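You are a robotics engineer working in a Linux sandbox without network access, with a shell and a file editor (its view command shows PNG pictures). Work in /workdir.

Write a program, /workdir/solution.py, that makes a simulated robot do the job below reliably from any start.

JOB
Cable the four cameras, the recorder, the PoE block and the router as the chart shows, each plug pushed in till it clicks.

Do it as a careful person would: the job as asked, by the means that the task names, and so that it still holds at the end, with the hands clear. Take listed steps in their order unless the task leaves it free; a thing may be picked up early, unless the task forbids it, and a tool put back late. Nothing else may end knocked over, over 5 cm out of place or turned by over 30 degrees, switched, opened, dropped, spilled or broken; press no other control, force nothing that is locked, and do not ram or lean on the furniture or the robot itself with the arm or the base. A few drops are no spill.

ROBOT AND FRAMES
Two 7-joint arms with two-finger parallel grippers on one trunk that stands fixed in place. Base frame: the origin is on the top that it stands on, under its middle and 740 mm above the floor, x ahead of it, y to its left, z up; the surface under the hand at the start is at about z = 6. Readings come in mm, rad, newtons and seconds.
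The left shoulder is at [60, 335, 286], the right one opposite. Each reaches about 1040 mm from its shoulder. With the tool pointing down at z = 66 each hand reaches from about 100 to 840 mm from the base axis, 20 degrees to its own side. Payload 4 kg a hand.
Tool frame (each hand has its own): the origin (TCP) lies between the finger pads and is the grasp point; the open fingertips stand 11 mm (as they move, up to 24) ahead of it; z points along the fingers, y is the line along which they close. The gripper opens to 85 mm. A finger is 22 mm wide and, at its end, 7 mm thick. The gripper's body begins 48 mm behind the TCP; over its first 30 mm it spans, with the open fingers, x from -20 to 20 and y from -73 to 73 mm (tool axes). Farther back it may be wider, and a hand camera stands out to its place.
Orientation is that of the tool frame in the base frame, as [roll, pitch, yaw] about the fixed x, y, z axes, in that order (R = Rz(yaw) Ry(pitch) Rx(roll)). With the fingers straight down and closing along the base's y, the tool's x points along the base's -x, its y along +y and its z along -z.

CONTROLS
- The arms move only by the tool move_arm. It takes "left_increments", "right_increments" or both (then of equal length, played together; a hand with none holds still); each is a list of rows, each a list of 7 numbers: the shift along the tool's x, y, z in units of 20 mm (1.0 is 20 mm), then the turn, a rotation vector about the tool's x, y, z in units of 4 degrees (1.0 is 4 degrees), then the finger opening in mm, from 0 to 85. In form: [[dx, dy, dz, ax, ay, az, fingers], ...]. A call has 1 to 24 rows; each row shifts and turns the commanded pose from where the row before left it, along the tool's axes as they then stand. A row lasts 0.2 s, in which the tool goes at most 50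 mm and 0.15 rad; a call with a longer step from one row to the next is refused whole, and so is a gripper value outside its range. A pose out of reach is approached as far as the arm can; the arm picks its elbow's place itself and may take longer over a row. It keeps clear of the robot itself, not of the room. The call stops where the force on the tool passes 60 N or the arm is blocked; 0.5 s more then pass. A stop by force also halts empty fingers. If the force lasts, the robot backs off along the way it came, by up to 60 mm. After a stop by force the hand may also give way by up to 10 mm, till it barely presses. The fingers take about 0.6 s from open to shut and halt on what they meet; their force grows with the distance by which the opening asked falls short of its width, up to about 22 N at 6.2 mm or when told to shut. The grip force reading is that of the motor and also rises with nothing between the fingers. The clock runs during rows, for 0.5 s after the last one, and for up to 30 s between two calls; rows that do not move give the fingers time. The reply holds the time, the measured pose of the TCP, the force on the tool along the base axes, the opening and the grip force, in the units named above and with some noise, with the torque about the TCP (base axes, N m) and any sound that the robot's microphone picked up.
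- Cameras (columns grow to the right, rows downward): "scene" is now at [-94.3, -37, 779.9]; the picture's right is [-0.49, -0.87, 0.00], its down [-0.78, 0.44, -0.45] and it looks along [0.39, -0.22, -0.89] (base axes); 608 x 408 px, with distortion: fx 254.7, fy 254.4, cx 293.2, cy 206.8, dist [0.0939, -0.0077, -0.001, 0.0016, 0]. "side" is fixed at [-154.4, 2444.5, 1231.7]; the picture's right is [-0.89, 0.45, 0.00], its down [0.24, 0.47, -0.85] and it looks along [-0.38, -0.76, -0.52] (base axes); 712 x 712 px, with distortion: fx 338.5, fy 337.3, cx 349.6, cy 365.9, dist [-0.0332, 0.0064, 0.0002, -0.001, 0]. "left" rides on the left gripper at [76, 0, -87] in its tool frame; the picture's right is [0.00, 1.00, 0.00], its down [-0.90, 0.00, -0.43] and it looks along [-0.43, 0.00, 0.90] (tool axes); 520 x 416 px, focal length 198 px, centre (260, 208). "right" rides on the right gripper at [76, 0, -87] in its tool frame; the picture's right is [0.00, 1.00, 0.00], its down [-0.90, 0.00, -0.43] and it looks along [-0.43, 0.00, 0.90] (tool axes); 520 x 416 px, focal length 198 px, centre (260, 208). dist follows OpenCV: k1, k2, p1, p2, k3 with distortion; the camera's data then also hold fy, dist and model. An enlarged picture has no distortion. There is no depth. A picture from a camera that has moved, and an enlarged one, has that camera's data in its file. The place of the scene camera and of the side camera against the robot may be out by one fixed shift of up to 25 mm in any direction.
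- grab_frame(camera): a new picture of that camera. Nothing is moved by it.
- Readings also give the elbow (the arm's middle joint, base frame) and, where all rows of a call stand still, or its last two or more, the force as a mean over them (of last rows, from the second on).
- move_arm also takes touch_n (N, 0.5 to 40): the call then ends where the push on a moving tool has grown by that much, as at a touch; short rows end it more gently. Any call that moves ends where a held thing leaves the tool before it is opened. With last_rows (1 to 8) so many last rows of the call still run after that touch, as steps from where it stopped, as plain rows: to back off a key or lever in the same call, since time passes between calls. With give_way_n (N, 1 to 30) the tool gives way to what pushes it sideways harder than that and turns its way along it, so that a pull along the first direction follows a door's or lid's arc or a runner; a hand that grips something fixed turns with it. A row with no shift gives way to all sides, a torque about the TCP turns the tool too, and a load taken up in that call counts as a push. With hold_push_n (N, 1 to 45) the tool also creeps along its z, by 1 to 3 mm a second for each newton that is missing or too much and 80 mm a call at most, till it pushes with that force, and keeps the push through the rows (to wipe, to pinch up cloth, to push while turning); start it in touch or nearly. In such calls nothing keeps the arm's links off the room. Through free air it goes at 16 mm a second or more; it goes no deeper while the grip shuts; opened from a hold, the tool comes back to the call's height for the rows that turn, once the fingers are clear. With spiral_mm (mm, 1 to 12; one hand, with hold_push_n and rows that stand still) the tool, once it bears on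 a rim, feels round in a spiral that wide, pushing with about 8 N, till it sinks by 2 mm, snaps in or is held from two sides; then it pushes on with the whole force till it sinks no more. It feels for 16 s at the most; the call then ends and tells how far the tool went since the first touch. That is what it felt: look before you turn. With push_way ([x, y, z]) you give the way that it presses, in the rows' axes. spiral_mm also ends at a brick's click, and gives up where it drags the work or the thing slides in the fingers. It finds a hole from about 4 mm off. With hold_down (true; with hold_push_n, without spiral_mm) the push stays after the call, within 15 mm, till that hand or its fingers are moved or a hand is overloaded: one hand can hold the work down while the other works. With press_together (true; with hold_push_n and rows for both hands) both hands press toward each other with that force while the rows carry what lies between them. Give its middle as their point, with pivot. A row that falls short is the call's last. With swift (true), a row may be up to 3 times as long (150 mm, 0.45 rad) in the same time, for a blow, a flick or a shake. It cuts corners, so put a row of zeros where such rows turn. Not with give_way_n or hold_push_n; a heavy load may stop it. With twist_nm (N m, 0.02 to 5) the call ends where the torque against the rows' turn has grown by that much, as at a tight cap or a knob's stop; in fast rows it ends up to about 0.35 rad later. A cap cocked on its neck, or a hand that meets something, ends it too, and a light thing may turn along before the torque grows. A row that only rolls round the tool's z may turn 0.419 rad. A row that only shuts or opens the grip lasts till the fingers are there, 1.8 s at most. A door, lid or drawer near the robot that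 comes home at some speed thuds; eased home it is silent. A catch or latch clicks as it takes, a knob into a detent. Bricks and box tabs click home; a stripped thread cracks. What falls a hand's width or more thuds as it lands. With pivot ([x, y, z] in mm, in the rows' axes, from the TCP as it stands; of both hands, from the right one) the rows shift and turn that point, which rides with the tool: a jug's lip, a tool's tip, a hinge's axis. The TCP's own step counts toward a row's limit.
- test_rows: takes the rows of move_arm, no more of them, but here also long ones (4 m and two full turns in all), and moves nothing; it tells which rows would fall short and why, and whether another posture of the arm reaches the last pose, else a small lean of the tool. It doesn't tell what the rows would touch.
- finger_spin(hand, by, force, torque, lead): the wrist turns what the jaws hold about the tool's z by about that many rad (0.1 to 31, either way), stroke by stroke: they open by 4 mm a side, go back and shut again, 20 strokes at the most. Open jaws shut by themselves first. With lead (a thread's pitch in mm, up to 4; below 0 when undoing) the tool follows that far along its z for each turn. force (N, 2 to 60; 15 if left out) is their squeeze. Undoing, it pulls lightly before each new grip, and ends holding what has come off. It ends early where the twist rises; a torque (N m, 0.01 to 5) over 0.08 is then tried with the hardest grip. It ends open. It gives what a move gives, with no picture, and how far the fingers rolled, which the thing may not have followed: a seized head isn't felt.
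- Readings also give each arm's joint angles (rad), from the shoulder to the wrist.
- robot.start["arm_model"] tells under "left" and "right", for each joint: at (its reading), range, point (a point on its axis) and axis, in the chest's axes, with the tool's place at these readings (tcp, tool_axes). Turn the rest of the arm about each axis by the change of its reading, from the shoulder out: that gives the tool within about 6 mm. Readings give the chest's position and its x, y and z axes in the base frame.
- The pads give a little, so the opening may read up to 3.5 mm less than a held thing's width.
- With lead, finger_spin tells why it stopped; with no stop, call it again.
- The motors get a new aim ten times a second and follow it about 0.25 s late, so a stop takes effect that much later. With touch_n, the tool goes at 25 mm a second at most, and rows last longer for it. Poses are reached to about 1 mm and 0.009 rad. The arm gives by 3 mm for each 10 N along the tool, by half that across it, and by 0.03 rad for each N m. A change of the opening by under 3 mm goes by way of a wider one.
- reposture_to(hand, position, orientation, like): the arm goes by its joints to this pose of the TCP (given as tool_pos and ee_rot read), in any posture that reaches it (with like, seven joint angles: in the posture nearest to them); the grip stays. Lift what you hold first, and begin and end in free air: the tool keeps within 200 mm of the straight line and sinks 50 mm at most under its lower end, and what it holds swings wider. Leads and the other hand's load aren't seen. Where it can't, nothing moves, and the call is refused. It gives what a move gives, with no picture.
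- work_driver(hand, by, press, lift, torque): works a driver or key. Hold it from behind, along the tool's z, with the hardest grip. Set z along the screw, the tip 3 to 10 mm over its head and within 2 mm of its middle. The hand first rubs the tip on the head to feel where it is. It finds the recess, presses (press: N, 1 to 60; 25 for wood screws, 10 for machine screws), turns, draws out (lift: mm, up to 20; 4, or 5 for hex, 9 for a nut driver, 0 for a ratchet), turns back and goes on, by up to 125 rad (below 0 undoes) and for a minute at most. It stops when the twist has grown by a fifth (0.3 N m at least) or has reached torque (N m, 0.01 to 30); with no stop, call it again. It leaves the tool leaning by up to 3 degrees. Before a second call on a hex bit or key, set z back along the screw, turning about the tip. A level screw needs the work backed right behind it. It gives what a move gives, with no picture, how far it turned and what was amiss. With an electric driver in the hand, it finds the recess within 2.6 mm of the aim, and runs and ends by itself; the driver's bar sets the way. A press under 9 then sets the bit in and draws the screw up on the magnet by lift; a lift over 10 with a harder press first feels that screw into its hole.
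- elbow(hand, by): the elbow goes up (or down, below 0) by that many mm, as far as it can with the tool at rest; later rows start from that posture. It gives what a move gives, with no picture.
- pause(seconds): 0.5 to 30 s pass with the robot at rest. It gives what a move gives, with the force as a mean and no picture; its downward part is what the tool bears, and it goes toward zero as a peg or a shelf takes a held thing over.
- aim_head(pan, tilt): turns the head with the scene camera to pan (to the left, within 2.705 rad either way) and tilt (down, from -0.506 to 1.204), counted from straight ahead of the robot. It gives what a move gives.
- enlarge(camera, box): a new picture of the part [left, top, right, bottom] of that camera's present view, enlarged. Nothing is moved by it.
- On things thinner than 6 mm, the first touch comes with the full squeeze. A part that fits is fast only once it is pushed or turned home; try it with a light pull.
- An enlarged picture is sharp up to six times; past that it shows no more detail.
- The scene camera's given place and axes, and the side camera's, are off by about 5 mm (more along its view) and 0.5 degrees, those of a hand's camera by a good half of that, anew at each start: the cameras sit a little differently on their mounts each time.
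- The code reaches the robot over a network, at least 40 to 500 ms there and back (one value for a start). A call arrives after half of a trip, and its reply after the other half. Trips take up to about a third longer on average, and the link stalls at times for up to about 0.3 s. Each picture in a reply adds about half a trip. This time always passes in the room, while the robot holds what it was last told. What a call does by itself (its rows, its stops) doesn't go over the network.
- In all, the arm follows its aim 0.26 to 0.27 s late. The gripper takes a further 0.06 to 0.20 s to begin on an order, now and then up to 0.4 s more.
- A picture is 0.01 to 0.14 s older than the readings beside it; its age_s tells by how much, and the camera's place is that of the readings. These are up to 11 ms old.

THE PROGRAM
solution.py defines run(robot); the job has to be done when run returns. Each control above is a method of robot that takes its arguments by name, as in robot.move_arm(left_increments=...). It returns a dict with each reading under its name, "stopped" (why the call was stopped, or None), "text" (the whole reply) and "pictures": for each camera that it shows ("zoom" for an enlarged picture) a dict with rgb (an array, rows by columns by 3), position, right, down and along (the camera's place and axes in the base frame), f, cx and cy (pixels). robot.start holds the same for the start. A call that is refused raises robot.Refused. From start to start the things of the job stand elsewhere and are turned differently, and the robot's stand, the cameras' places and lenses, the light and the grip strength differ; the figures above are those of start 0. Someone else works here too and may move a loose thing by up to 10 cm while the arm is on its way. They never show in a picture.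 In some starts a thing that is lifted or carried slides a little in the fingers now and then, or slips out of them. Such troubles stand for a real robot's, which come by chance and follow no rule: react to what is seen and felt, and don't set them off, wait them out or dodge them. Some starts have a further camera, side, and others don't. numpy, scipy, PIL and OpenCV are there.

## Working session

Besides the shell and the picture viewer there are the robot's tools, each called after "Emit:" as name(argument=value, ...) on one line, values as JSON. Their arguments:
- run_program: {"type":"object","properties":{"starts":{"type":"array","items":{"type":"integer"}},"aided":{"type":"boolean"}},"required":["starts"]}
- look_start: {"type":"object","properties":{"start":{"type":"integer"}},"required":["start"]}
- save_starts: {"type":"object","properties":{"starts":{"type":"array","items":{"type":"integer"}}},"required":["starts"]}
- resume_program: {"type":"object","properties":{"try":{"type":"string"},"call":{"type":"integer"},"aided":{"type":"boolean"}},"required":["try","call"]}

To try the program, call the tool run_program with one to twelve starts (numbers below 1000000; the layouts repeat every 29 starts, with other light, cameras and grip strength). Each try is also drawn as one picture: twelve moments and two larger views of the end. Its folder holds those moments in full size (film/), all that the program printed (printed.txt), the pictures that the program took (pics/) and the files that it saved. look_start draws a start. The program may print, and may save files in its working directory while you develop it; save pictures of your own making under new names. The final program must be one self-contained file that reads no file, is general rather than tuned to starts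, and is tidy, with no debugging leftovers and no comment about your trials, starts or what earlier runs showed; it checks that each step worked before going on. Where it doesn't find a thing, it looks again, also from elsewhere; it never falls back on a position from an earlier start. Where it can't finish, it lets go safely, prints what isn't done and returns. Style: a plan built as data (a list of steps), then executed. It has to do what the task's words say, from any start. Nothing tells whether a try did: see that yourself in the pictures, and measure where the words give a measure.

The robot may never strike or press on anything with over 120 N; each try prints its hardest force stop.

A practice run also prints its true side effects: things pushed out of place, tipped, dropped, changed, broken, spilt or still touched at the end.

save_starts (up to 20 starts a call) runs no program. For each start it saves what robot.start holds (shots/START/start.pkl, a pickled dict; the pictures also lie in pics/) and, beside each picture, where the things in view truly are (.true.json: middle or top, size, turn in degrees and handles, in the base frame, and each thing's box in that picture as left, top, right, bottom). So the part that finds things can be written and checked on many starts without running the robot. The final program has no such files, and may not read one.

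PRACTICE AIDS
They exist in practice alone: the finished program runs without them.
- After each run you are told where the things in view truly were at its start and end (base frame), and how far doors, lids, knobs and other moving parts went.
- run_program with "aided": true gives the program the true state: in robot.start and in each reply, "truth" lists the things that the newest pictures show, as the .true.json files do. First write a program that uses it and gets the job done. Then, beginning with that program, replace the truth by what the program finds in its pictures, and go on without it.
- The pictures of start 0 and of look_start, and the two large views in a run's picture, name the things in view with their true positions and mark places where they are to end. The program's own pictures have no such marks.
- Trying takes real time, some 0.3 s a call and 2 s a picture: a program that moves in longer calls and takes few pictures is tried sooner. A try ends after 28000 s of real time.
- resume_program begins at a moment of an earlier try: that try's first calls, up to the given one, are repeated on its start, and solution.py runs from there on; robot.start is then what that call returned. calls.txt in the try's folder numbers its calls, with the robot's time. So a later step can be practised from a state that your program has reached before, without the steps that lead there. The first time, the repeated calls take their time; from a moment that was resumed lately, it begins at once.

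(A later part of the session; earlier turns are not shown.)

```bash
cd /workdir && cat src/f_holds.py src/c_sockets.py src/z_res.py src/z_tip.py src/y_dev.py dev/build.sh
```

```text
# ---------------------------------------------------------------- holding things

# The hand's pose in the thing's frame, the thing's width, how much higher the fingers may grip it, and the entries.
Grip = namedtuple('Grip', 'hold width slack entries')
# How awkward a way in is, the opening on the way down, and the poses through which the hand then slides to its hold.
Entry = namedtuple('Entry', 'cost opening slide', defaults=[()])

HOLDER_LEAN, JOIN_LEAN = -32, 27   # the hands that join a socket and a plug lean away from each other
LOW = 0.8                          # the height of the fingertips over the bench


def tips_at(point, lean, width):
    """The hand's pose when its fingers, shut on that width, end over the point and reach down to it."""
    return hand_at(point, 0, lean).moved(z=11 * abs(np.sin(np.radians(lean)))).ahead(z=-fingertips(width))


def plug_hold(lean):
    """The hand's pose in a plug's frame: as low as the bench allows, and just clear of a port's face."""
    front = np.clip(5.5 + 29 * np.tan(np.radians(lean)), -1, 2.5 + max(lean, 0) / 27)
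    return tips_at((front - 11 * np.cos(np.radians(lean)), 0, LOW - 5), lean, 13)


def socket_hold(lean):
    """The hand's pose in a socket's frame; all leans share the spot on which the pads press."""
    return hand_at((14, 0, 17 - SOCKET_AXIS), 0, lean).ahead(z=6.5 - fingertips(21))


def lean_of(load):
    return np.degrees(np.arctan2(load.R[2, 0], -load.R[0, 0]))


def lying(plug):
    """A plug's pose as it is gripped: flat on the bench, unless it plainly lies on something or its cable does."""
    dip = np.clip(plug.angles[1], -5, 25) * (abs(plug.angles[1]) > 5)
    return Pose.at(plug.p, plug.heading, dip).at_height(max(plug.p[2] if plug.p[2] > 7 else 5, 4 + dip / 3))


def boot_grip(scene, plug, colour, lean):
    """A grip on the plug's boot, from above or, where that is crowded, by sliding up along its cable."""
    def crowding(place, opening, weight):
        tip, finger = opening / 2 + 8, opening / 2 + 15
        return sum(share * scene.covered(place, (-12.5, 12.5), y, but=colour) for inner, outer, share in
                   ((opening / 2 - 2, tip, weight), (tip, finger, 1 / 60)) for y in ((inner, outer), (1 - outer, 1 - inner)))

    plug, hold = lying(plug), plug_hold(lean)
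    tips = hold([0, 0, fingertips(13)])
    buried = scene.covered(plug, (-17, 2), (-5, 6), but=colour) / 7
    weight = 1 / 50 if plug.p[2] > 7 else 1 / 10   # a raised plug is gripped above what it lies on
    above = min(Entry((28 - opening) / 8 + 2 * buried + crowding(plug.ahead(tips[0]), opening, weight), opening)
                for opening in (28, 23, 19))
    places = scene.trace(colour, plug)[:14]
    slide = [plug.inverse() * place * tips_at((0, 0, LOW - 5), lean, 13) for place in places]
    crossed = np.cumsum([scene.covered(place, (-2, 3), (-7, 8), but=colour) for place in places]) / 40
    entries = [Entry(2 + index / 7 + 20 * min(1, buried + crossed[index]) + crowding(places[index], 11, 1 / 10), 11, slide[index::-2])
               for index in range(1, len(places), 2)]
    entries = [above, *sorted((entry for entry in entries if entry.cost < 15), key=lambda entry: entry.cost)[:2]]
    return Grip(hold, 13, max(2, 1.3 - tips[2]), sorted(entries, key=lambda entry: entry.cost))


def cable_grip(scene, plug, colour, lean):
    """A grip on the cable behind the plug, where it lies most free; None if the cable doesn't show."""
    def crowding(entry):
        index, place = entry
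        return index + scene.covered(place, (-14, 15), (-16, 17), but=colour)

    places = scene.trace(colour, plug)[2:]
    if not places:
        return None
    _, place = min(enumerate(places), key=crowding)
    return Grip(lying(plug).inverse() * place.at_height(0) * tips_at((0, 0, LOW), lean, 5), 5, 2.5, [Entry(0, 16)])


def reach_in(arm, thing, grip, entry):
    """Brings the fingers to both sides of a thing; tells whether they got there."""
    start, *slide = [thing * pose for pose in (*entry.slide, grip.hold)]
    up = np.cross(thing.level().R[:, 0], thing.R[:, 1])
    if not (arm.nudge(start.moved(*32 * up), start.moved(*16 * up), force=5, opening=entry.opening) and arm.nudge(start, force=3, mm=2.5)):
        note('touched', arm.pose.p - start.p)  #dev
        arm.move(arm.pose.moved(z=1.2))
    higher = max(0, arm.aim.p[2] - start.p[2])
    if higher > grip.slack or not slide:
        return higher <= grip.slack
    arm.grip(grip.width + 7, 3)
    arm.nudge(*(pose.moved(z=higher) for pose in slide), force=5, mm=5)
    note('slid in', arm.pose.p - slide[-1].p, arm.reading('contact_force'))  #dev
    keep(arm.look(thing.p, 110), 'slid')  #dev
    return np.linalg.norm(arm.pose.p - slide[-1].moved(z=higher).p) < 4.5


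def take(arm, thing, grip, shut=0, spare=0):
    """Gets the fingers to a thing and shuts them on it; it may prove wider by what is spare."""
    for entry in grip.entries:
        note('entry', entry.cost, entry.opening, len(entry.slide))  #dev
        if reach_in(arm, thing, grip, entry):
            break
        arm.nudge(arm.aim.at_height((thing * grip.hold).p[2] + 32), force=8)
    else:
        raise Trouble("something lay in the fingers' way")
    began, force = arm.cell.reply['time'], arm.reading('contact_force')
    width = arm.grip(shut, 5)
    note('take', arm.name, width, arm.pose.p - (thing * grip.hold).p, arm.reading('contact_force'), arm.cell.reply['time'] - began)  #dev
    pinched = arm.cell.reply['time'] - began > 4.5 or np.linalg.norm(arm.reading('contact_force') - force) > 5
    if pinched or not -2.5 < width - grip.width < grip.width / 5 + 1 + spare:
        raise Trouble('the fingers did not shut on the thing as they should')
    arm.load = arm.pose.inverse() * thing


def pick_up(arm, scene, plug, colour, grip):
    """Takes a plug just off the bench, first drawing it out from under any lead that lies across its nose."""
    take(arm, lying(plug), grip)
    drawn = lying(plug).ahead((-28 if grip.width > 10 else -48) * scene.is_crossed(plug, colour, 0 if grip.width > 10 else -25))
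    carry(arm, [drawn.moved(z=2), drawn.moved(z=25)])


def see_held(arm, colour, plain=0.7):
    """Makes sure that the plug is in the fingers; if that share of its edges shows, measures how it sits there."""
    pattern, lean = held_pattern(colour), lean_of(arm.load)
    expected = arm.pose * Pose(arm.load.p * (1, 0, 1), hand_at((0, 0, 0), 0, lean).R.T)
    view = arm.look(expected([8, 0, 0]), 85)
    keep(view, 'held_' + colour, load=(arm.load.p, arm.load.R))  #dev
    unmoved, _ = pattern.fit([view], arm.pose * arm.load, (1.2, 1, 1, 0, 2, 1), (0.6,), 96)
    slid, score = pattern.fit([view], expected, (7, 1.5, 2, 0, 12, 3), (1.2, 0.6))
    pose, share = max((pattern.refine([view], guess, expected, (3, 1, 1.5, 1, dip, 2)) for guess, dip in ((unmoved, 3), (slid, 8))),
                      key=lambda fit: fit[1])
    ray = expected(8 * X) - view.camera.p
    pose = pose.moved(*0.75 * ray * (ray @ (expected(8 * X) - pose(8 * X))) / (ray @ ray))   # one view hardly tells distance
    front = (pose.inverse() * arm.pose)([[-11, 0, fingertips(13)], [-11, 0, fingertips(13) - 30]])[:, 0].max()
    note('held', colour, expected.inverse() * pose, score, share, 'front', front)  #dev
    if score < 0.25 or not 11 < arm.reading('opening') < 15.5 or (share > plain and front > TIP - SEATED - 0.5):
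        raise Trouble(f'the {colour} plug does not sit well in the fingers')
    if share > plain:
        arm.load = arm.pose.inverse() * pose
    return view


def carry(arm, way, then=None):
    """Takes what the hand holds along the way, pulling only lightly; a long way names the poses that come then."""
    route, later = ([pose * arm.load.inverse() for pose in poses] for poses in (way, then or ()))
    if not (arm.nudge(*route, force=9) if then is None else arm.steer(route, later, mm=21, touch_n=9)):
        raise Trouble('a cable was caught on its way')


def rise(arm):
    """Lifts an empty hand clear, backing out of any cable that it has caught."""
    start = arm.aim
    for x, y in ((0, 0), (30, 0), (-30, 30), (-30, -30)):
        if arm.nudge(start.moved(x, y), start.moved(x, y).at_height(max(start.p[2], 150)), force=8):
            return
        arm.nudge(start, force=8, opening=40)


def put_down(arm, height):
    """Lowers what the hand holds until it rests; gives the height at which it does."""
    def lowered(z):
        return arm.aim.moved(z=min(0, z - (arm.pose * arm.load).p[2]))

    if arm.nudge(lowered(height + 14), force=5):
        arm.nudge(lowered(height - 1), force=2.5, mm=2.5)
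    return (arm.pose * arm.load).p[2]


def let_go(arm):
    arm.grip(min(85, max(arm.opening, arm.reading('opening') + 9)))
    arm.load = None
    arm.nudge(arm.aim.moved(z=45), force=8)


# ---------------------------------------------------------------- pushing a plug in

class Port:
    """An opening for a plug; that of a held socket goes with the hand that holds it."""

    def __init__(self, pose, holder=None):
        self.holder, self.place = holder, holder.pose.inverse() * pose if holder else pose

    @property
    def pose(self):
        return self.holder.pose * self.place if self.holder else self.place


def tip_in(arm, port):
    return (port.pose.inverse() * arm.pose * arm.load)(TIP * X)


def tip_to(arm, port, depth, y=0.0, z=0.0):
    return port.pose.ahead(depth - TIP, y, z) * arm.load.inverse()


def poke(arm, port, y, z, clicks):
    """Pushes the plug lightly against that spot of the port; tells whether it is in and has locked."""
    tip = tip_in(arm, port)
    clear = np.clip(tip[0], -4.5, 0) - 2.5
    way = [tip_to(arm, port, clear, *tip[1:]), tip_to(arm, port, clear, y, z)]
    if port.holder:   # a stop by force would make the holder give way, so the arms' own give limits this push
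        arm.move(*way, tip_to(arm, port, 4, y, z), mm=2.5, rest=3)
        note('probe', np.array([y, z]), tip_in(arm, port), arm.reading('contact_force'), port.holder.reading('contact_force'))  #dev
        way = []
    if way or port.pose.R[:, 0] @ arm.reading('contact_force') > -4.5:
        arm.nudge(*way, tip_to(arm, port, SEATED + 4, y, z), force=7, mm=1.5)
        note('poke', np.array([y, z]), tip_in(arm, port), arm.reading('contact_force'), arm.cell.clicks - clicks)  #dev
    return locks(arm, port, y, z, clicks)


def locks(arm, port, y, z, clicks):
    """Pushes home a plug that has found the hole; tells whether it has clicked or, failing that, twice withstands a pull."""
    for _ in range(2):
        if not 11 < arm.reading('opening') < 15.5:
            raise Trouble('the plug slipped from the fingers')
        if tip_in(arm, port)[0] > 4 and arm.cell.clicks == clicks:
            arm.nudge(tip_to(arm, port, SEATED + 6, y, z), force=13, mm=1.5)
            note('harder', tip_in(arm, port), arm.reading('contact_force'), arm.cell.clicks - clicks)  #dev
        (depth, *aside), clicked = tip_in(arm, port), arm.cell.clicks > clicks
        if clicked and depth > SEATED - 4:
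            return True
        if not clicked and (depth > SEATED + 2.5 or np.abs(aside).max() > (3.5 if depth > 4 else 8)):
            raise Trouble('the plug went past its port')
        if not (clicked or depth > 4) or arm.nudge(tip_to(arm, port, depth - 14, y, z), force=8, mm=1.5):
            return False
        note('holds', tip_in(arm, port), arm.reading('contact_force'), arm.cell.clicks - clicks)  #dev
        arm.nudge(tip_to(arm, port, depth - 0.5, y, z), force=12, mm=1.5)
        if arm.cell.clicks == clicks:   # a plug that jams askew rights itself in loosened fingers
            arm.grip(19)
            arm.grip(0)
    return clicked or depth > SEATED - 2.5


def push_in(arm, sight, rounds):
    """Tries the spots where the hole most likely is, till the plug clicks; sight() looks and gives the port."""
    steps, clicks = np.arange(-5, 5.1, 0.2), arm.cell.clicks
    y, z = np.meshgrid(steps, steps, indexing='ij')
    untried = np.ones_like(y)
    for _ in range(rounds):
        port, depths = sight(), [0]
        for _ in range(7):
            # A plug that touches late is nearer to the camera than it seems, and so higher.
            middle = 0 if port.holder else -np.clip(0.8 * np.median(depths), -3, 3)
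            likely = (1 + y ** 2 + ((z - middle) / 1.6) ** 2) ** -2.5
            best = ndimage.gaussian_filter(likely * untried, 2.5).argmax()
            if poke(arm, port, y.flat[best], z.flat[best], clicks):
                return
            depth, hit_y, hit_z = tip_in(arm, port)
            depths.append(depth)
            untried *= 1 - 0.92 * np.exp(-((y - hit_y) / 0.65) ** 4 - ((z - hit_z) / 0.65) ** 4)
        untried **= 0.6
        arm.nudge(tip_to(arm, port, -10), force=8, mm=4)
    raise Trouble('the plug did not click')


# ---------------------------------------------------------------- the bullet cameras' loose sockets
# A socket's origin is in its face, on the line along which a plug goes in.

SOCKETS = {'camera B': 131.5, 'camera C': 51}   # where along the row their cables leave the cameras' feet
FEET, CABLE = 235, 226                          # how far back those are, and how far a socket reaches from there
SOCKET_AXIS, TAIL = 8.6, 42                     # how high its origin lies, and how far behind that its cable leaves it
LABEL, BODY = np.array([11.6, 0, 11.2]), np.array([11.6, 0, 1.4])   # their middles
SOCKET = (Pattern()
          .panel((LABEL[0] - 7.5, LABEL[0] + 7.5), (-7.5, 7.5), LABEL[2], YELLOW, 1.2)
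          .edge((3, -8, 10.6), (3, 8, 10.6), X, Z, BRIGHT, 1.0))
NOTCH = (Pattern()   # the top of its opening, with the slot for the latch
         .panel(0, (-1.9, 1.9), (5.3, 7.2), -BRIGHT, 0.5, '+lr')
         .edge((0, 3.6, 4.1), (0, 5.5, 4.1), -Z, -X, -BRIGHT, 0.4)
         .edge((0, -3.6, 4.1), (0, -5.5, 4.1), -Z, -X, -BRIGHT, 0.4))


def yellow(tints):
    return (tints @ YELLOW > 0.55) & (tints[..., 0] - tints[..., 1] < 0.33)


def label_mask(view, points):
    return yellow(view.sample(view.logs(), points) - np.median(view.logs(), (0, 1))) & view.shows(points)


def fit_socket(views, pose, ranges, samples):
    """A socket's pose and score; a twisted cable may stand it on an edge."""
    fits = [SOCKET.fit(views, SOCKET.changed(pose, np.array([0, 0, 0, roll, 0, 0])), ranges, (1.5, 0.8), samples)
            for roll in (0, -45, 45)]
    return max(fits, key=lambda fit: fit[1] - abs(fit[0].angles[2]) / 900)


def letter_on(view, socket):
    """B has a bar across its middle, where C is open."""
    def shades(spots):
        return view.sample(view.logs(), socket(spots)[None])[0, :, :2].mean(1)

    spots = LABEL + grid((-12, 13), (-9, 10)) / 2
    ink, paper = np.percentile(shades(spots), (15, 85))
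    middle = spots[shades(spots) < (ink + paper) / 2].mean(0)
    bar = shades(middle + [(0.3, y, 0) for y in (-1.5, -0.8, -0.1)]).mean()
    note('letter', (bar - ink) / (paper - ink))  #dev
    return 'B' if bar < ink + 0.35 * (paper - ink) else 'C'


def socket_plan(row, z):
    return Plan(row.p[:2] + (-70, -20), row.p[:2] + (200, 182), z, 0.5)


def find_sockets(view, row, least):
    """The poses of the sockets whose labels show with at least that score, by their cameras' names."""
    plan = socket_plan(row, SOCKET_AXIS + LABEL[2])
    patches, count = ndimage.label(ndimage.binary_fill_holes(ndimage.binary_closing(label_mask(view, plan.points), iterations=2)))
    found = []
    for index in range(1, count + 1):
        points = plan.points[patches == index]
        if 90 < len(points) * plan.grain ** 2 < 400:
            guesses = [Pose.at(points.mean(0), heading).ahead(*-LABEL) for heading in range(0, 360, 10)]
            guess = max(guesses, key=lambda pose: SOCKET.scores([view], pose, np.zeros((1, 6)), 1.5)[0] + 0.15 * pose.R[0, 0])
            pose, score = fit_socket([view], guess, (2, 2, 0, 22, 0, 12), 128)
            note('socket', row.inverse() * pose, score)  #dev
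            if score > least:
                found.append((score, letter_on(view, pose), Pose.at(pose(LABEL), pose.heading).ahead(*-LABEL)))
    return {f'camera {letter}': pose for _, letter, pose in sorted(found, key=lambda entry: entry[0])}


def find_body(view, row, point, nearest, farthest):
    """The level pose of a socket whose middle is that far from the point, by its white outline; or None."""
    plan = socket_plan(row, 11)
    white = lead_masks(view, plan)['white'] | label_mask(view, plan.points)
    spots, distances = row.inverse()(plan.points), np.linalg.norm(plan.points - point, axis=-1)
    white = ndimage.binary_closing(white, iterations=3) & (room_at(spots) > -3) & (spots[..., 0] < 165)
    white |= ndimage.binary_fill_holes(label_mask(view, plan.points))
    width = ndimage.distance_transform_edt(white) * plan.grain * (nearest <= distances) * (distances < farthest)
    if width.max() < 7.8:
        return None
    middle = plan.points[width > width.max() - 0.7].mean(0)
    tail, flanks = grid((13, 34), (-3, 4)), grid((16, 34), (-9, 10, 18))
    body = max((Pose.at(middle, heading) for heading in range(-130, 131, 2)),
               key=lambda pose: plan.value(white, pose(tail)).mean() - 0.7 * plan.value(white, pose(flanks)).mean())
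    return body.ahead(-BODY[0]).at_height(SOCKET_AXIS)


def find_fallen_socket(views, row, other):
    """The pose of a socket that has rolled onto its side, from its body and the views' glimpses of its label; or None."""
    body = find_body(views[0], row, other(BODY), 19, FAR)
    if body is None:
        return None
    right, left = (sum(label_mask(view, body.at_height(11)(grid((5, 20), y))[None]).sum() for view in views) for y in ((-16, -3), (4, 17)))
    outwards = 87 - row.inverse()(body(BODY))[1]
    upright = label_mask(views[0], body.at_height(20)(grid((5, 20), (-4, 5)))[None]).mean() > 0.25   # a cable lies across its label
    note('fallen', row.inverse() * body, right, left)  #dev
    return body * Pose.at((0, 0, 0), roll=0 if upright else 90 * np.sign(right - left or outwards))


def run(robot):
    global CAP
    import os, glob
    CAP = robot.start['time'] + 200
    job = Job(robot); cell = job.cell
    d = pickle.load(open(sorted(glob.glob('/workdir/runs/033_start%s/*_sockets.pkl' % re.findall(r'start(\d+)', os.getcwd())[0]))[0], 'rb'))
    cell.row = cell.left.row = Pose(*d['row']); cell.left.correction, cell.left.shift = Pose(*d['corr']), d['shift']
    cell.right.parked = True
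    B = cell.sockets['camera B']
    def room():
        view, socket, other, lean = B.make_room()
        note('B IS', cell.row.inverse() * socket)
    cell.attempt(room)
    note('END')


CAP = 330
YAW, PY = 0, 80
def pull_free(self):
    row = self.cell.row
    self.draw_to(row * Pose.at((95, PY, 17), YAW), (12, 12))
    keep(self.holder.look(self.holder.pose.p, 200), 'raised')
    self.caught = not self.draw_to(row * Pose.at((22 + abs(YAW) / 2.5, PY, 17), YAW), (10, 14, 17, 20, 24, 28))
    note('PULLED', not self.caught)
    keep(self.holder.look(self.holder.pose.p, 200), 'parted')
Socket.pull_free = pull_free

def run(robot):
    import os; note(os.getcwd(), sorted(robot.start))
    job = Job(robot); cell = job.cell
    arms = cell.left, cell.right
    cell.row = find_row([arm.look(arm.pose([0, 0, 200]), 2000) for arm in arms])
    cell.right.park(); cell.left.learn_camera()
    B, C = cell.sockets['camera B'], cell.sockets['camera C']
    scene = cell.survey((SURVEY_X, 200))
    C.caught = True
    def part():
        other = C.take(); C.pull_free(); C.set_down(scene, 'orange', other); let_go(cell.left); rise(cell.left); note('PARTED')
    def room():
        view, socket, other, lean = B.make_room()
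        note('B IS', cell.row.inverse() * socket)
    cell.attempt(part) or cell.attempt(part)
    cell.attempt(room)
    note('END')

class Cell:
    def __init__(self, robot):
        self.robot, self.reply, self.row = robot, robot.start, None
        LOG[:]=[self]
        self.left, self.right = Arm(self,'left'), Arm(self,'right')
        self.left.other, self.right.other = self.right, self.left
    def call(self, control, **a):
        reply = getattr(self.robot, control)(**a)
        if control!='enlarge': self.reply = reply
        return reply
#!/bin/bash
# usage: build.sh [main parts...]
cd /workdir; cat src/a_base.py src/b_pattern.py src/c_things.py src/c_plugs.py src/c_sockets.py src/d_arm.py "$@" > solution.py; python3 -m py_compile solution.py
```

```bash
cd /workdir && cat src/d_arm.py
```

```text
# ---------------------------------------------------------------- the arms

FRAME, FOCAL = np.array([520, 416]), 198.2
HAND_BALLS = np.array([[76, 0, -87, 25], [-30, 0, -120, 25], [45, 0, -165, 25], [0, 0, -125, 40],
                       [0, 38, -55, 22], [0, -38, -55, 22], [0, 20, -20, 15], [0, -20, -20, 15],
                       [0, 10, 10, 11], [0, -10, 10, 11]], float)
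LINK_MARGINS = np.interp(np.arange(17), (5, 10), (28, 0))   # the elbow's place is less sure than the wrist's
JOINT_MARGINS = np.array([0.225, 0.2, 0.225, 0.1, 0.225, 0.15, 0.225])   # nearer to its ends, a joint pushes the elbow aside
MAST_BALLS = np.array([[-z / 9, 0, z, 45] for z in range(0, 800, 60)], float)


def link_balls(*joints):
    """Balls (x, y, z, radius) along the links from joint to joint."""
    joints = np.broadcast_arrays(*joints)
    points = np.concatenate([np.linspace(a, b, 7, axis=-2)[..., 1:, :] for a, b in zip(joints, joints[1:])], -2)
    return np.concatenate([points, np.full_like(points[..., :1], 46)], -1)


def hand_balls(tool):
    return np.column_stack([tool(HAND_BALLS[:, :3]), HAND_BALLS[:, 3]])


def gap_between(balls, others):
    """The least gap from each set of balls to the others."""
    gaps = (cdist(balls[..., :3].reshape(-1, 3), others[:, :3]) - others[:, 3]).min(1)
    return (gaps.reshape(balls.shape[:-1]) - balls[..., 3]).min(-1)


def shoulder_freedom(q):
    """Where this is small, the elbow is hard to foresee."""
    return np.hypot(np.sin(q[..., 1]), np.cos(q[..., 2]))


def stations_of(route):
    return [route[0], *(step for start, goal in zip(route, route[1:]) for step in start.towards(goal, 40, 7))]


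STEERING, NO_WAY = 1.5, 1e4   # the costs of swinging the elbow aside, and of what cannot be done


def tolls(rooms, least):
    """The cost of postures with those kinds of room."""
    return (10 * np.exp(-np.maximum(rooms, -10) / 6) + NO_WAY * (rooms < least)).sum(0)


class Course:
    """For each posture that an arm can have at each station of its way, what the rest of the way costs."""

    def __init__(self, arm, stations, other, joints=None):
        postures, elbows = arm.chain.postures(stations)
        self.stations, self.postures = stations, postures.reshape(len(stations), -1, 7)
        rooms = arm.rooms(postures, elbows, stations, other).reshape(-1, *self.postures.shape[:2])
        least = 5 if joints is None else np.minimum(-10, rooms[:, :1, self.nearest(0, joints), None] - 3)
        own_costs = tolls(rooms, least) + np.tile(0.2 * SWIVELS ** 2 + 30 * (SWIVELS / SWIVELS[-1]) ** 16, 4)
        own_costs += 5 * ndimage.gaussian_filter1d((own_costs >= NO_WAY) * 1.0, 1.5)   # the elbow may stray a little
        apart = np.abs(np.subtract.outer(*[np.arange(rooms.shape[2])] * 2))
        steering = STEERING * (apart > 0) + 0.05 * apart
        self.leeway, self.costs, self.aims = rooms[0], np.zeros_like(own_costs), np.zeros(own_costs.shape, int)
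        next_postures, next_costs = self.postures[-1], 6 * own_costs[-1]   # the arm stays a while at the end
        for i in reversed(range(len(stations))):
            jumps, barred = cdist(self.postures[i], next_postures), own_costs[i] >= NO_WAY
            breaks = (np.abs(np.diff(self.postures[i], axis=0)).max(1) > 1) | barred[1:] | barred[:-1]
            parts = np.cumsum(np.append(0, breaks | (stations[i].p[2] < 80)))
            options = next_costs[jumps.argmin(1)] + NO_WAY * (jumps.min(1) > 1.2) + steering + NO_WAY * (parts[:, None] != parts)
            self.aims[i], self.costs[i] = options.argmin(1), own_costs[i] + options.min(1)
            next_postures, next_costs = self.postures[i], self.costs[i]

    def nearest(self, index, q):
        return np.linalg.norm(self.postures[index] - q, axis=1).argmin()

    def cost(self, q):
        return self.costs[0, self.nearest(0, q)]

    def beginnings(self):
        """The best posture to begin in, for each branch."""
        best = self.costs[0].reshape(4, -1).argmin(1) + np.arange(4) * len(SWIVELS)
        return self.postures[0, best[self.costs[0, best] < NO_WAY]]

    def steering(self, q):
        """The postures by which the elbow is to be swung aside before the arm sets out."""
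        now = self.nearest(0, q)
        aim = self.aims[0, now]
        return self.postures[0, np.linspace(now, aim, 1 + (abs(aim - now) + 4) // 5).round().astype(int)[1:]]

    def free_run(self, chain, q, last):
        """The station up to which the elbow can be left to itself."""
        doubt = -10
        for index in range(1, last + 1):
            q = chain.follow(q, self.stations[index])
            now = self.nearest(index, q)
            doubt += 4 if shoulder_freedom(q) > 0.45 else 20
            strays = np.abs(self.postures[index, now] - q).max() > 0.3
            if strays or self.costs[index, now] >= NO_WAY or self.leeway[index, now] < doubt:
                return max(1, index - 1)
            if self.aims[index, now] != now:
                return index
        return last


class Arm:
    def __init__(self, cell, name):
        self.cell, self.name = cell, name
        self.chain = Chain(cell.reply['arm_model'][name], np.array(cell.reply['chest position']))
        self.side = np.sign(self.chain.shoulder[1])
        self.opening = float(np.clip(self.reading('opening'), 0, 85))
        self.correction, self.shift = Pose(), np.zeros(3)
        self.other, self.parked = None, False
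        self.rest = (350, 480, 380) if self.side > 0 else (370, -330, 380)
        self.row = None        # the row's pose by this arm's readings
        self.load = None       # the pose of what it holds, in the tool's frame
        self.aim = self.pose   # the commanded pose; the hand lands a little off it, anew with each move

    def reading(self, what):
        return np.array(self.cell.reply[f'{self.name}_{what}'], float)

    @property
    def pose(self):
        return Pose(self.reading('tool_pos'), Rotation.from_euler('xyz', self.reading('ee_rot')).as_matrix())

    @property
    def joints(self):
        return self.reading('joint angles')

    def body(self, q=None):
        points, _, tool = self.chain.forward(self.joints if q is None else q)
        return np.vstack([link_balls(*points[1:6:2], tool(-165 * Z)), hand_balls(tool)])

    # ------------------------------------------------------------ planning

    def pedestal(self):
        return np.array([[*self.chain.shoulder[:2], z, 48] for z in range(40, 300, 60)])

    def rooms(self, q, elbows, tools, other):
        """The room (mm) of postures: of links and hand to the surroundings and to the robot, and in the joints."""
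        wrists, flanges = (np.array([[tool(-back * Z)] for tool in tools]) for back in (self.chain.lengths[2], 165))
        links = link_balls(self.chain.shoulder, elbows, wrists, flanges)[:, None, :, 1:]
        hands = np.array([[[hand_balls(tool)]] for tool in tools])
        fixed, row = np.vstack([MAST_BALLS, self.other.pedestal(), other]), self.cell.row
        gaps = [FAR if row is None else (room_at(row.inverse()(balls[..., :3])) - balls[..., 3] - margin).min(-1)
                for balls, margin in ((links, LINK_MARGINS), (hands, 0))]
        ends = ((np.minimum(q - self.chain.low, self.chain.high - q) - JOINT_MARGINS) * [200, 200, 200, 400, 200, 200, 200]).min(-1)
        return np.array(np.broadcast_arrays(
            gaps[0], 40 + 10 * gaps[1],
            np.minimum(gap_between(links, fixed), gap_between(hands, fixed)) - 10,
            np.minimum(gap_between(links[..., -7:, :], self.pedestal()), gap_between(hands, self.pedestal())) - 10,
            np.maximum(ends, ends / 4), np.minimum(8 + 50 * shoulder_freedom(q), 12 + 80 * np.abs(q[..., 5]))))

    def rooms_in(self, postures):
        """The same for a run of postures, leaving out the joints."""
        points, _, tools = zip(*map(self.chain.forward, postures))
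        return self.rooms(np.array(postures)[:, None, None], np.array(points)[:, 3:4], tools, self.other.body())[:4, :, 0, 0]

    def course(self, route):
        """The course from where the arm is."""
        return Course(self, stations_of([self.aim, *route]), self.other.body(), self.joints)

    def can(self, route):
        """Whether the arm has room for the route, once the other one is out of the way."""
        at_rest = self.other.chain.postures([hand_at(self.other.rest)])[0][0, 0, len(SWIVELS) // 2]
        return len(Course(self, stations_of(route), self.other.body(None if self.other.parked else at_rest)).beginnings()) > 0

    def can_now(self, route):
        """Whether it has room for the route from where it is, without a change of posture."""
        return Course(self, stations_of([self.aim, *route]), self.other.body()).cost(self.joints) < NO_WAY

    def swing(self, goal):
        """The postures on the way to the goal by the joints, and the tool's poses in them."""
        postures = np.linspace(self.joints, goal, 3 + int(np.abs(goal - self.joints).max() * 6))[1:]
        return postures, [self.chain.forward(q)[2] for q in postures]

    def swing_cost(self, goal):
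        postures, tools = self.swing(goal)
        low = any(tool.p[2] < 110 for tool in tools)
        return tolls(self.rooms_in(postures), 0).sum() + NO_WAY * low + 3 + 1.5 * np.abs(goal - self.joints).max()

    # ------------------------------------------------------------ moving

    def move(self, *route, mm=40, rest=0, opening=None, **options):
        """Goes along the route in straight lines, mm to a row, and rests for some rows; tells if it got there."""
        self.opening, self.parked = self.opening if opening is None else float(opening), False
        poses, rows, stopped = [self.aim], [], None
        for start, goal in zip((self.aim, *route), route):
            for step in start.towards(goal, mm, min(7.0, max(2.0, mm / 4))):
                change = poses[-1].inverse() * step
                shift = np.round(change.p / 20, 2)   # the robot takes rows to two decimals
                swing = np.round(np.degrees(Rotation.from_matrix(change.R).as_rotvec()) / 4, 2)
                rows.append([*shift.tolist(), *swing.tolist(), self.opening])
                poses.append(poses[-1] * Pose(shift * 20, Rotation.from_rotvec(np.radians(swing * 4)).as_matrix()))
        rows += [[0.0] * 6 + [self.opening]] * rest
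        for first in range(0, len(rows), 24):
            stopped = self.cell.call('move_arm', **{f'{self.name}_increments': rows[first:first + 24]}, **options)['stopped']
            if stopped:
                note('   stopped', self.name, re.sub(r'.*hand.: |the |tool |\(.*?\)', '', stopped)[:150], self.pose, self.reading('contact_force'))  #dev
                break
        self.aim = poses[-1]
        if stopped:
            row = re.search(r'row (\d+)', stopped)
            row = first + int(row[1]) if row else len(poses)
            touched = 'asked' in stopped and row < len(poses)
            self.aim = poses[row - 1].nearest_towards(poses[row], self.pose) if touched else self.pose
        if route:
            off = self.aim.inverse() * self.pose
            self.aim = self.aim.between(self.pose, 0.2 if np.linalg.norm(off.p) < 2.5 and angle_of(off.R) < 1.5 else 1)
        if stopped and 'left the tool' in stopped:
            self.load = None
            raise Trouble(f'the {self.name} hand lost what it held')
        if not stopped and np.linalg.norm(self.pose.p - poses[-1].p) >= 12: note('   SHORT', self.name, poses[-1], self.pose, self.joints)  #dev
        return not stopped and np.linalg.norm(self.pose.p - poses[-1].p) < 12

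    def nudge(self, *route, force, mm=20, opening=None):
        """Goes slowly along the route till it meets that force; tells whether it got to the end."""
        return self.move(*route, mm=mm, opening=opening, touch_n=force)

    def grip(self, opening, rows=4):
        self.move(opening=opening, rest=rows)
        return float(self.reading('opening'))

    def drift(self, stations, **options):
        """Goes by the stations with the elbow left to itself, if that stays well away from everything."""
        postures = list(itertools.accumulate(stations, self.chain.follow, initial=self.joints))
        rooms = self.rooms_in(postures)
        note('   DRIFT', self.name, rooms.min(1))  #dev
        if (rooms.min(1) < np.minimum((30, -10, -10, -10), rooms[:, 0] - 3)).any():
            raise Trouble(f'the {self.name} arm has no room for its way')
        return self.move(*stations, **options)

    def steer(self, route, then=(), **options):
        """Goes along the route, swinging the elbow aside where it lacks room for that or for what comes then."""
        stations, beyond = stations_of([self.aim, *route])[1:], stations_of([route[-1], *then])[1:]
        while True:
            course = Course(self, [self.aim, *stations, *beyond], self.other.body(), self.joints)
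            if course.cost(self.joints) >= NO_WAY:
                if not beyond:
                    return self.drift(stations, **options)
                note('   NO WAY BEYOND', self.name)  #dev
                beyond = []
                continue
            for q in course.steering(self.joints):
                self.reposture(course.stations[0], q)
                note('   steered', self.name, q, self.joints - q)  #dev
            if not stations:
                return True
            count = course.free_run(self.chain, self.joints, len(stations))
            if not self.move(*stations[:count], **options):
                return False
            if course.leeway[count, course.nearest(count, self.joints)] < 15: note('   LEEWAY', course.leeway[count, course.nearest(count, self.joints)], self.joints)  #dev
            stations = stations[count:]

    def travel(self, *route, then=(), opening=None):
        """Goes through free air along the route, in a posture that also suits the poses that come then."""
        for _ in range(2):
            course = self.course([*route, *then])
            cost = course.cost(self.joints)
            note('   travel', self.name, route[-1], 'cost', cost)  #dev
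            if cost > min(course.costs[0].min() + 15, 100):
                route = self.change_posture(route, then, min(cost, NO_WAY))
            if not self.steer(route, then, mm=41, rest=1, opening=opening):
                raise Trouble(f'the {self.name} hand did not get where it was sent')
            if self.course(then).cost(self.joints) < NO_WAY:
                return
            route = route[-1:]

    def change_posture(self, route, then, cost):
        """Takes a posture that costs less, over the route's start or high up, if there is one; gives the route that is left."""
        first = next((i for i, pose in enumerate(route) if np.linalg.norm((pose.p - self.aim.p)[:2]) > 3), len(route) - 1)
        aloft, risen = (470, 200 * self.side, 420), self.aim.at_height(max(self.aim.p[2], 140))
        starts = [route[first].at_height(max(route[first].p[2], z)) for z in (140, 280)] + [Pose(aloft, route[first].R)]
        courses = [Course(self, stations_of([start, *route[first:], *then]), self.other.body()) for start in starts]
        choices = [(course.cost(q), q) for course in courses for q in course.beginnings()]
        for stop in (None, aloft, (480, 330 * self.side, 560), (520, 60 * self.side, 330)):
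            if not any(rest + (40 if stop else 8) < cost for rest, _ in choices):
                break
            with suppress(Trouble):
                self.steer(self.way_to(stop) if stop else [risen], mm=41)
            total, q = min(((rest + self.swing_cost(q), q) for rest, q in choices), key=lambda choice: choice[0])
            if total < min(cost, NO_WAY if stop else min(rest for rest, _ in choices) + 40):
                note('   reposture', self.name, q, stop, total)  #dev
                self.swing_to(q)
                return route[first:]
        return route

    def reposture(self, pose, q):
        self.cell.call('reposture_to', hand=self.name, position=pose.p.tolist(), like=q.tolist(),
                       orientation=Rotation.from_matrix(pose.R).as_euler('xyz').tolist())
        self.aim, self.parked = self.pose, False

    def swing_to(self, q, splits=3):
        """Goes to the posture by the joints, in parts where the robot refuses the whole."""
        tools, half = self.swing(q)[1], (self.joints + q) / 2
        path = np.array([tool.p for tool in tools])
        chord = np.linspace(self.pose.p, path[-1], len(path) + 1)[1:]
        if not splits:
            return self.reposture(tools[-1], q)
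        if np.linalg.norm(path - chord, axis=1).max() < 170 and path[:, 2].min() > chord[:, 2].min() - 40:
            with suppress(Trouble):
                return self.reposture(tools[-1], q)
        self.swing_to(half, splits - 1)
        self.swing_to(q, splits - 1)

    def way_to(self, point):
        """The easiest route up and to the point, with the fingers down."""
        risen, heading = self.aim.at_height(max(self.aim.p[2], 150)), wrapped(self.aim.heading + 180)
        routes = [[risen, hand_at(point, heading)] for heading in (0, -45, 45, -90, 90, heading)]
        return min(routes, key=lambda route: self.course(route).cost(self.joints))

    def park(self):
        """Goes up and out to its own side."""
        if not self.parked:
            self.travel(*self.way_to(self.rest))
            self.parked = True

    # ------------------------------------------------------------ looking

    def view(self, picture):
        return View(picture, float(self.reading('opening')), self.correction, self.shift)

    def look(self, target, width):
        """An enlarged picture that spans about width (mm) at the target."""
        seen = (self.pose * CAMERA * self.correction).inverse()(target)
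        half = np.clip(width / np.linalg.norm(seen) * FOCAL / FRAME[0], 1 / 6, 1) * FRAME / 2
        middle = np.clip(seen[:2] / max(seen[2], 1.0) * FOCAL + FRAME / 2, half, FRAME - half)
        box = np.round(np.concatenate([middle - half, middle + half])).astype(int).tolist()
        return self.view(self.cell.call('enlarge', camera=self.name, box=box)['pictures']['zoom'])

    def learn_camera(self):
        """Looks at the recorder from several sides to learn how the camera sits, and where the row is."""
        row = self.cell.row
        middle = row(RECORDER_MARKS[[0, -1]].mean(0))
        poses = [hand_at(middle + offset, heading, lean) for offset, heading, lean in (
            ((40, 80, 110), 0, 0), ((20, 0, 75), -45, 0), ((10, 0, 95), 0, 14), ((20, 0, 75), 45, 0), ((40, -80, 110), 0, 0))]
        self.travel(self.pose.at_height(max(self.pose.p[2], 220)), poses[0].at_height(220), then=poses, opening=85)
        views, offsets = [], []
        for pose in poses:
            self.travel(pose)
            views.append(self.look(middle, 215))
            keep(views[-1], f'{self.name}_cal')  #dev
            offsets.append((self.pose * CAMERA).p - views[-1].given.p)
        self.shift = np.mean(offsets, 0)
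        self.correction, self.row = calibrate([View(view.picture, 85, shift=self.shift) for view in views], row)
        self.cell.row = self.row
```

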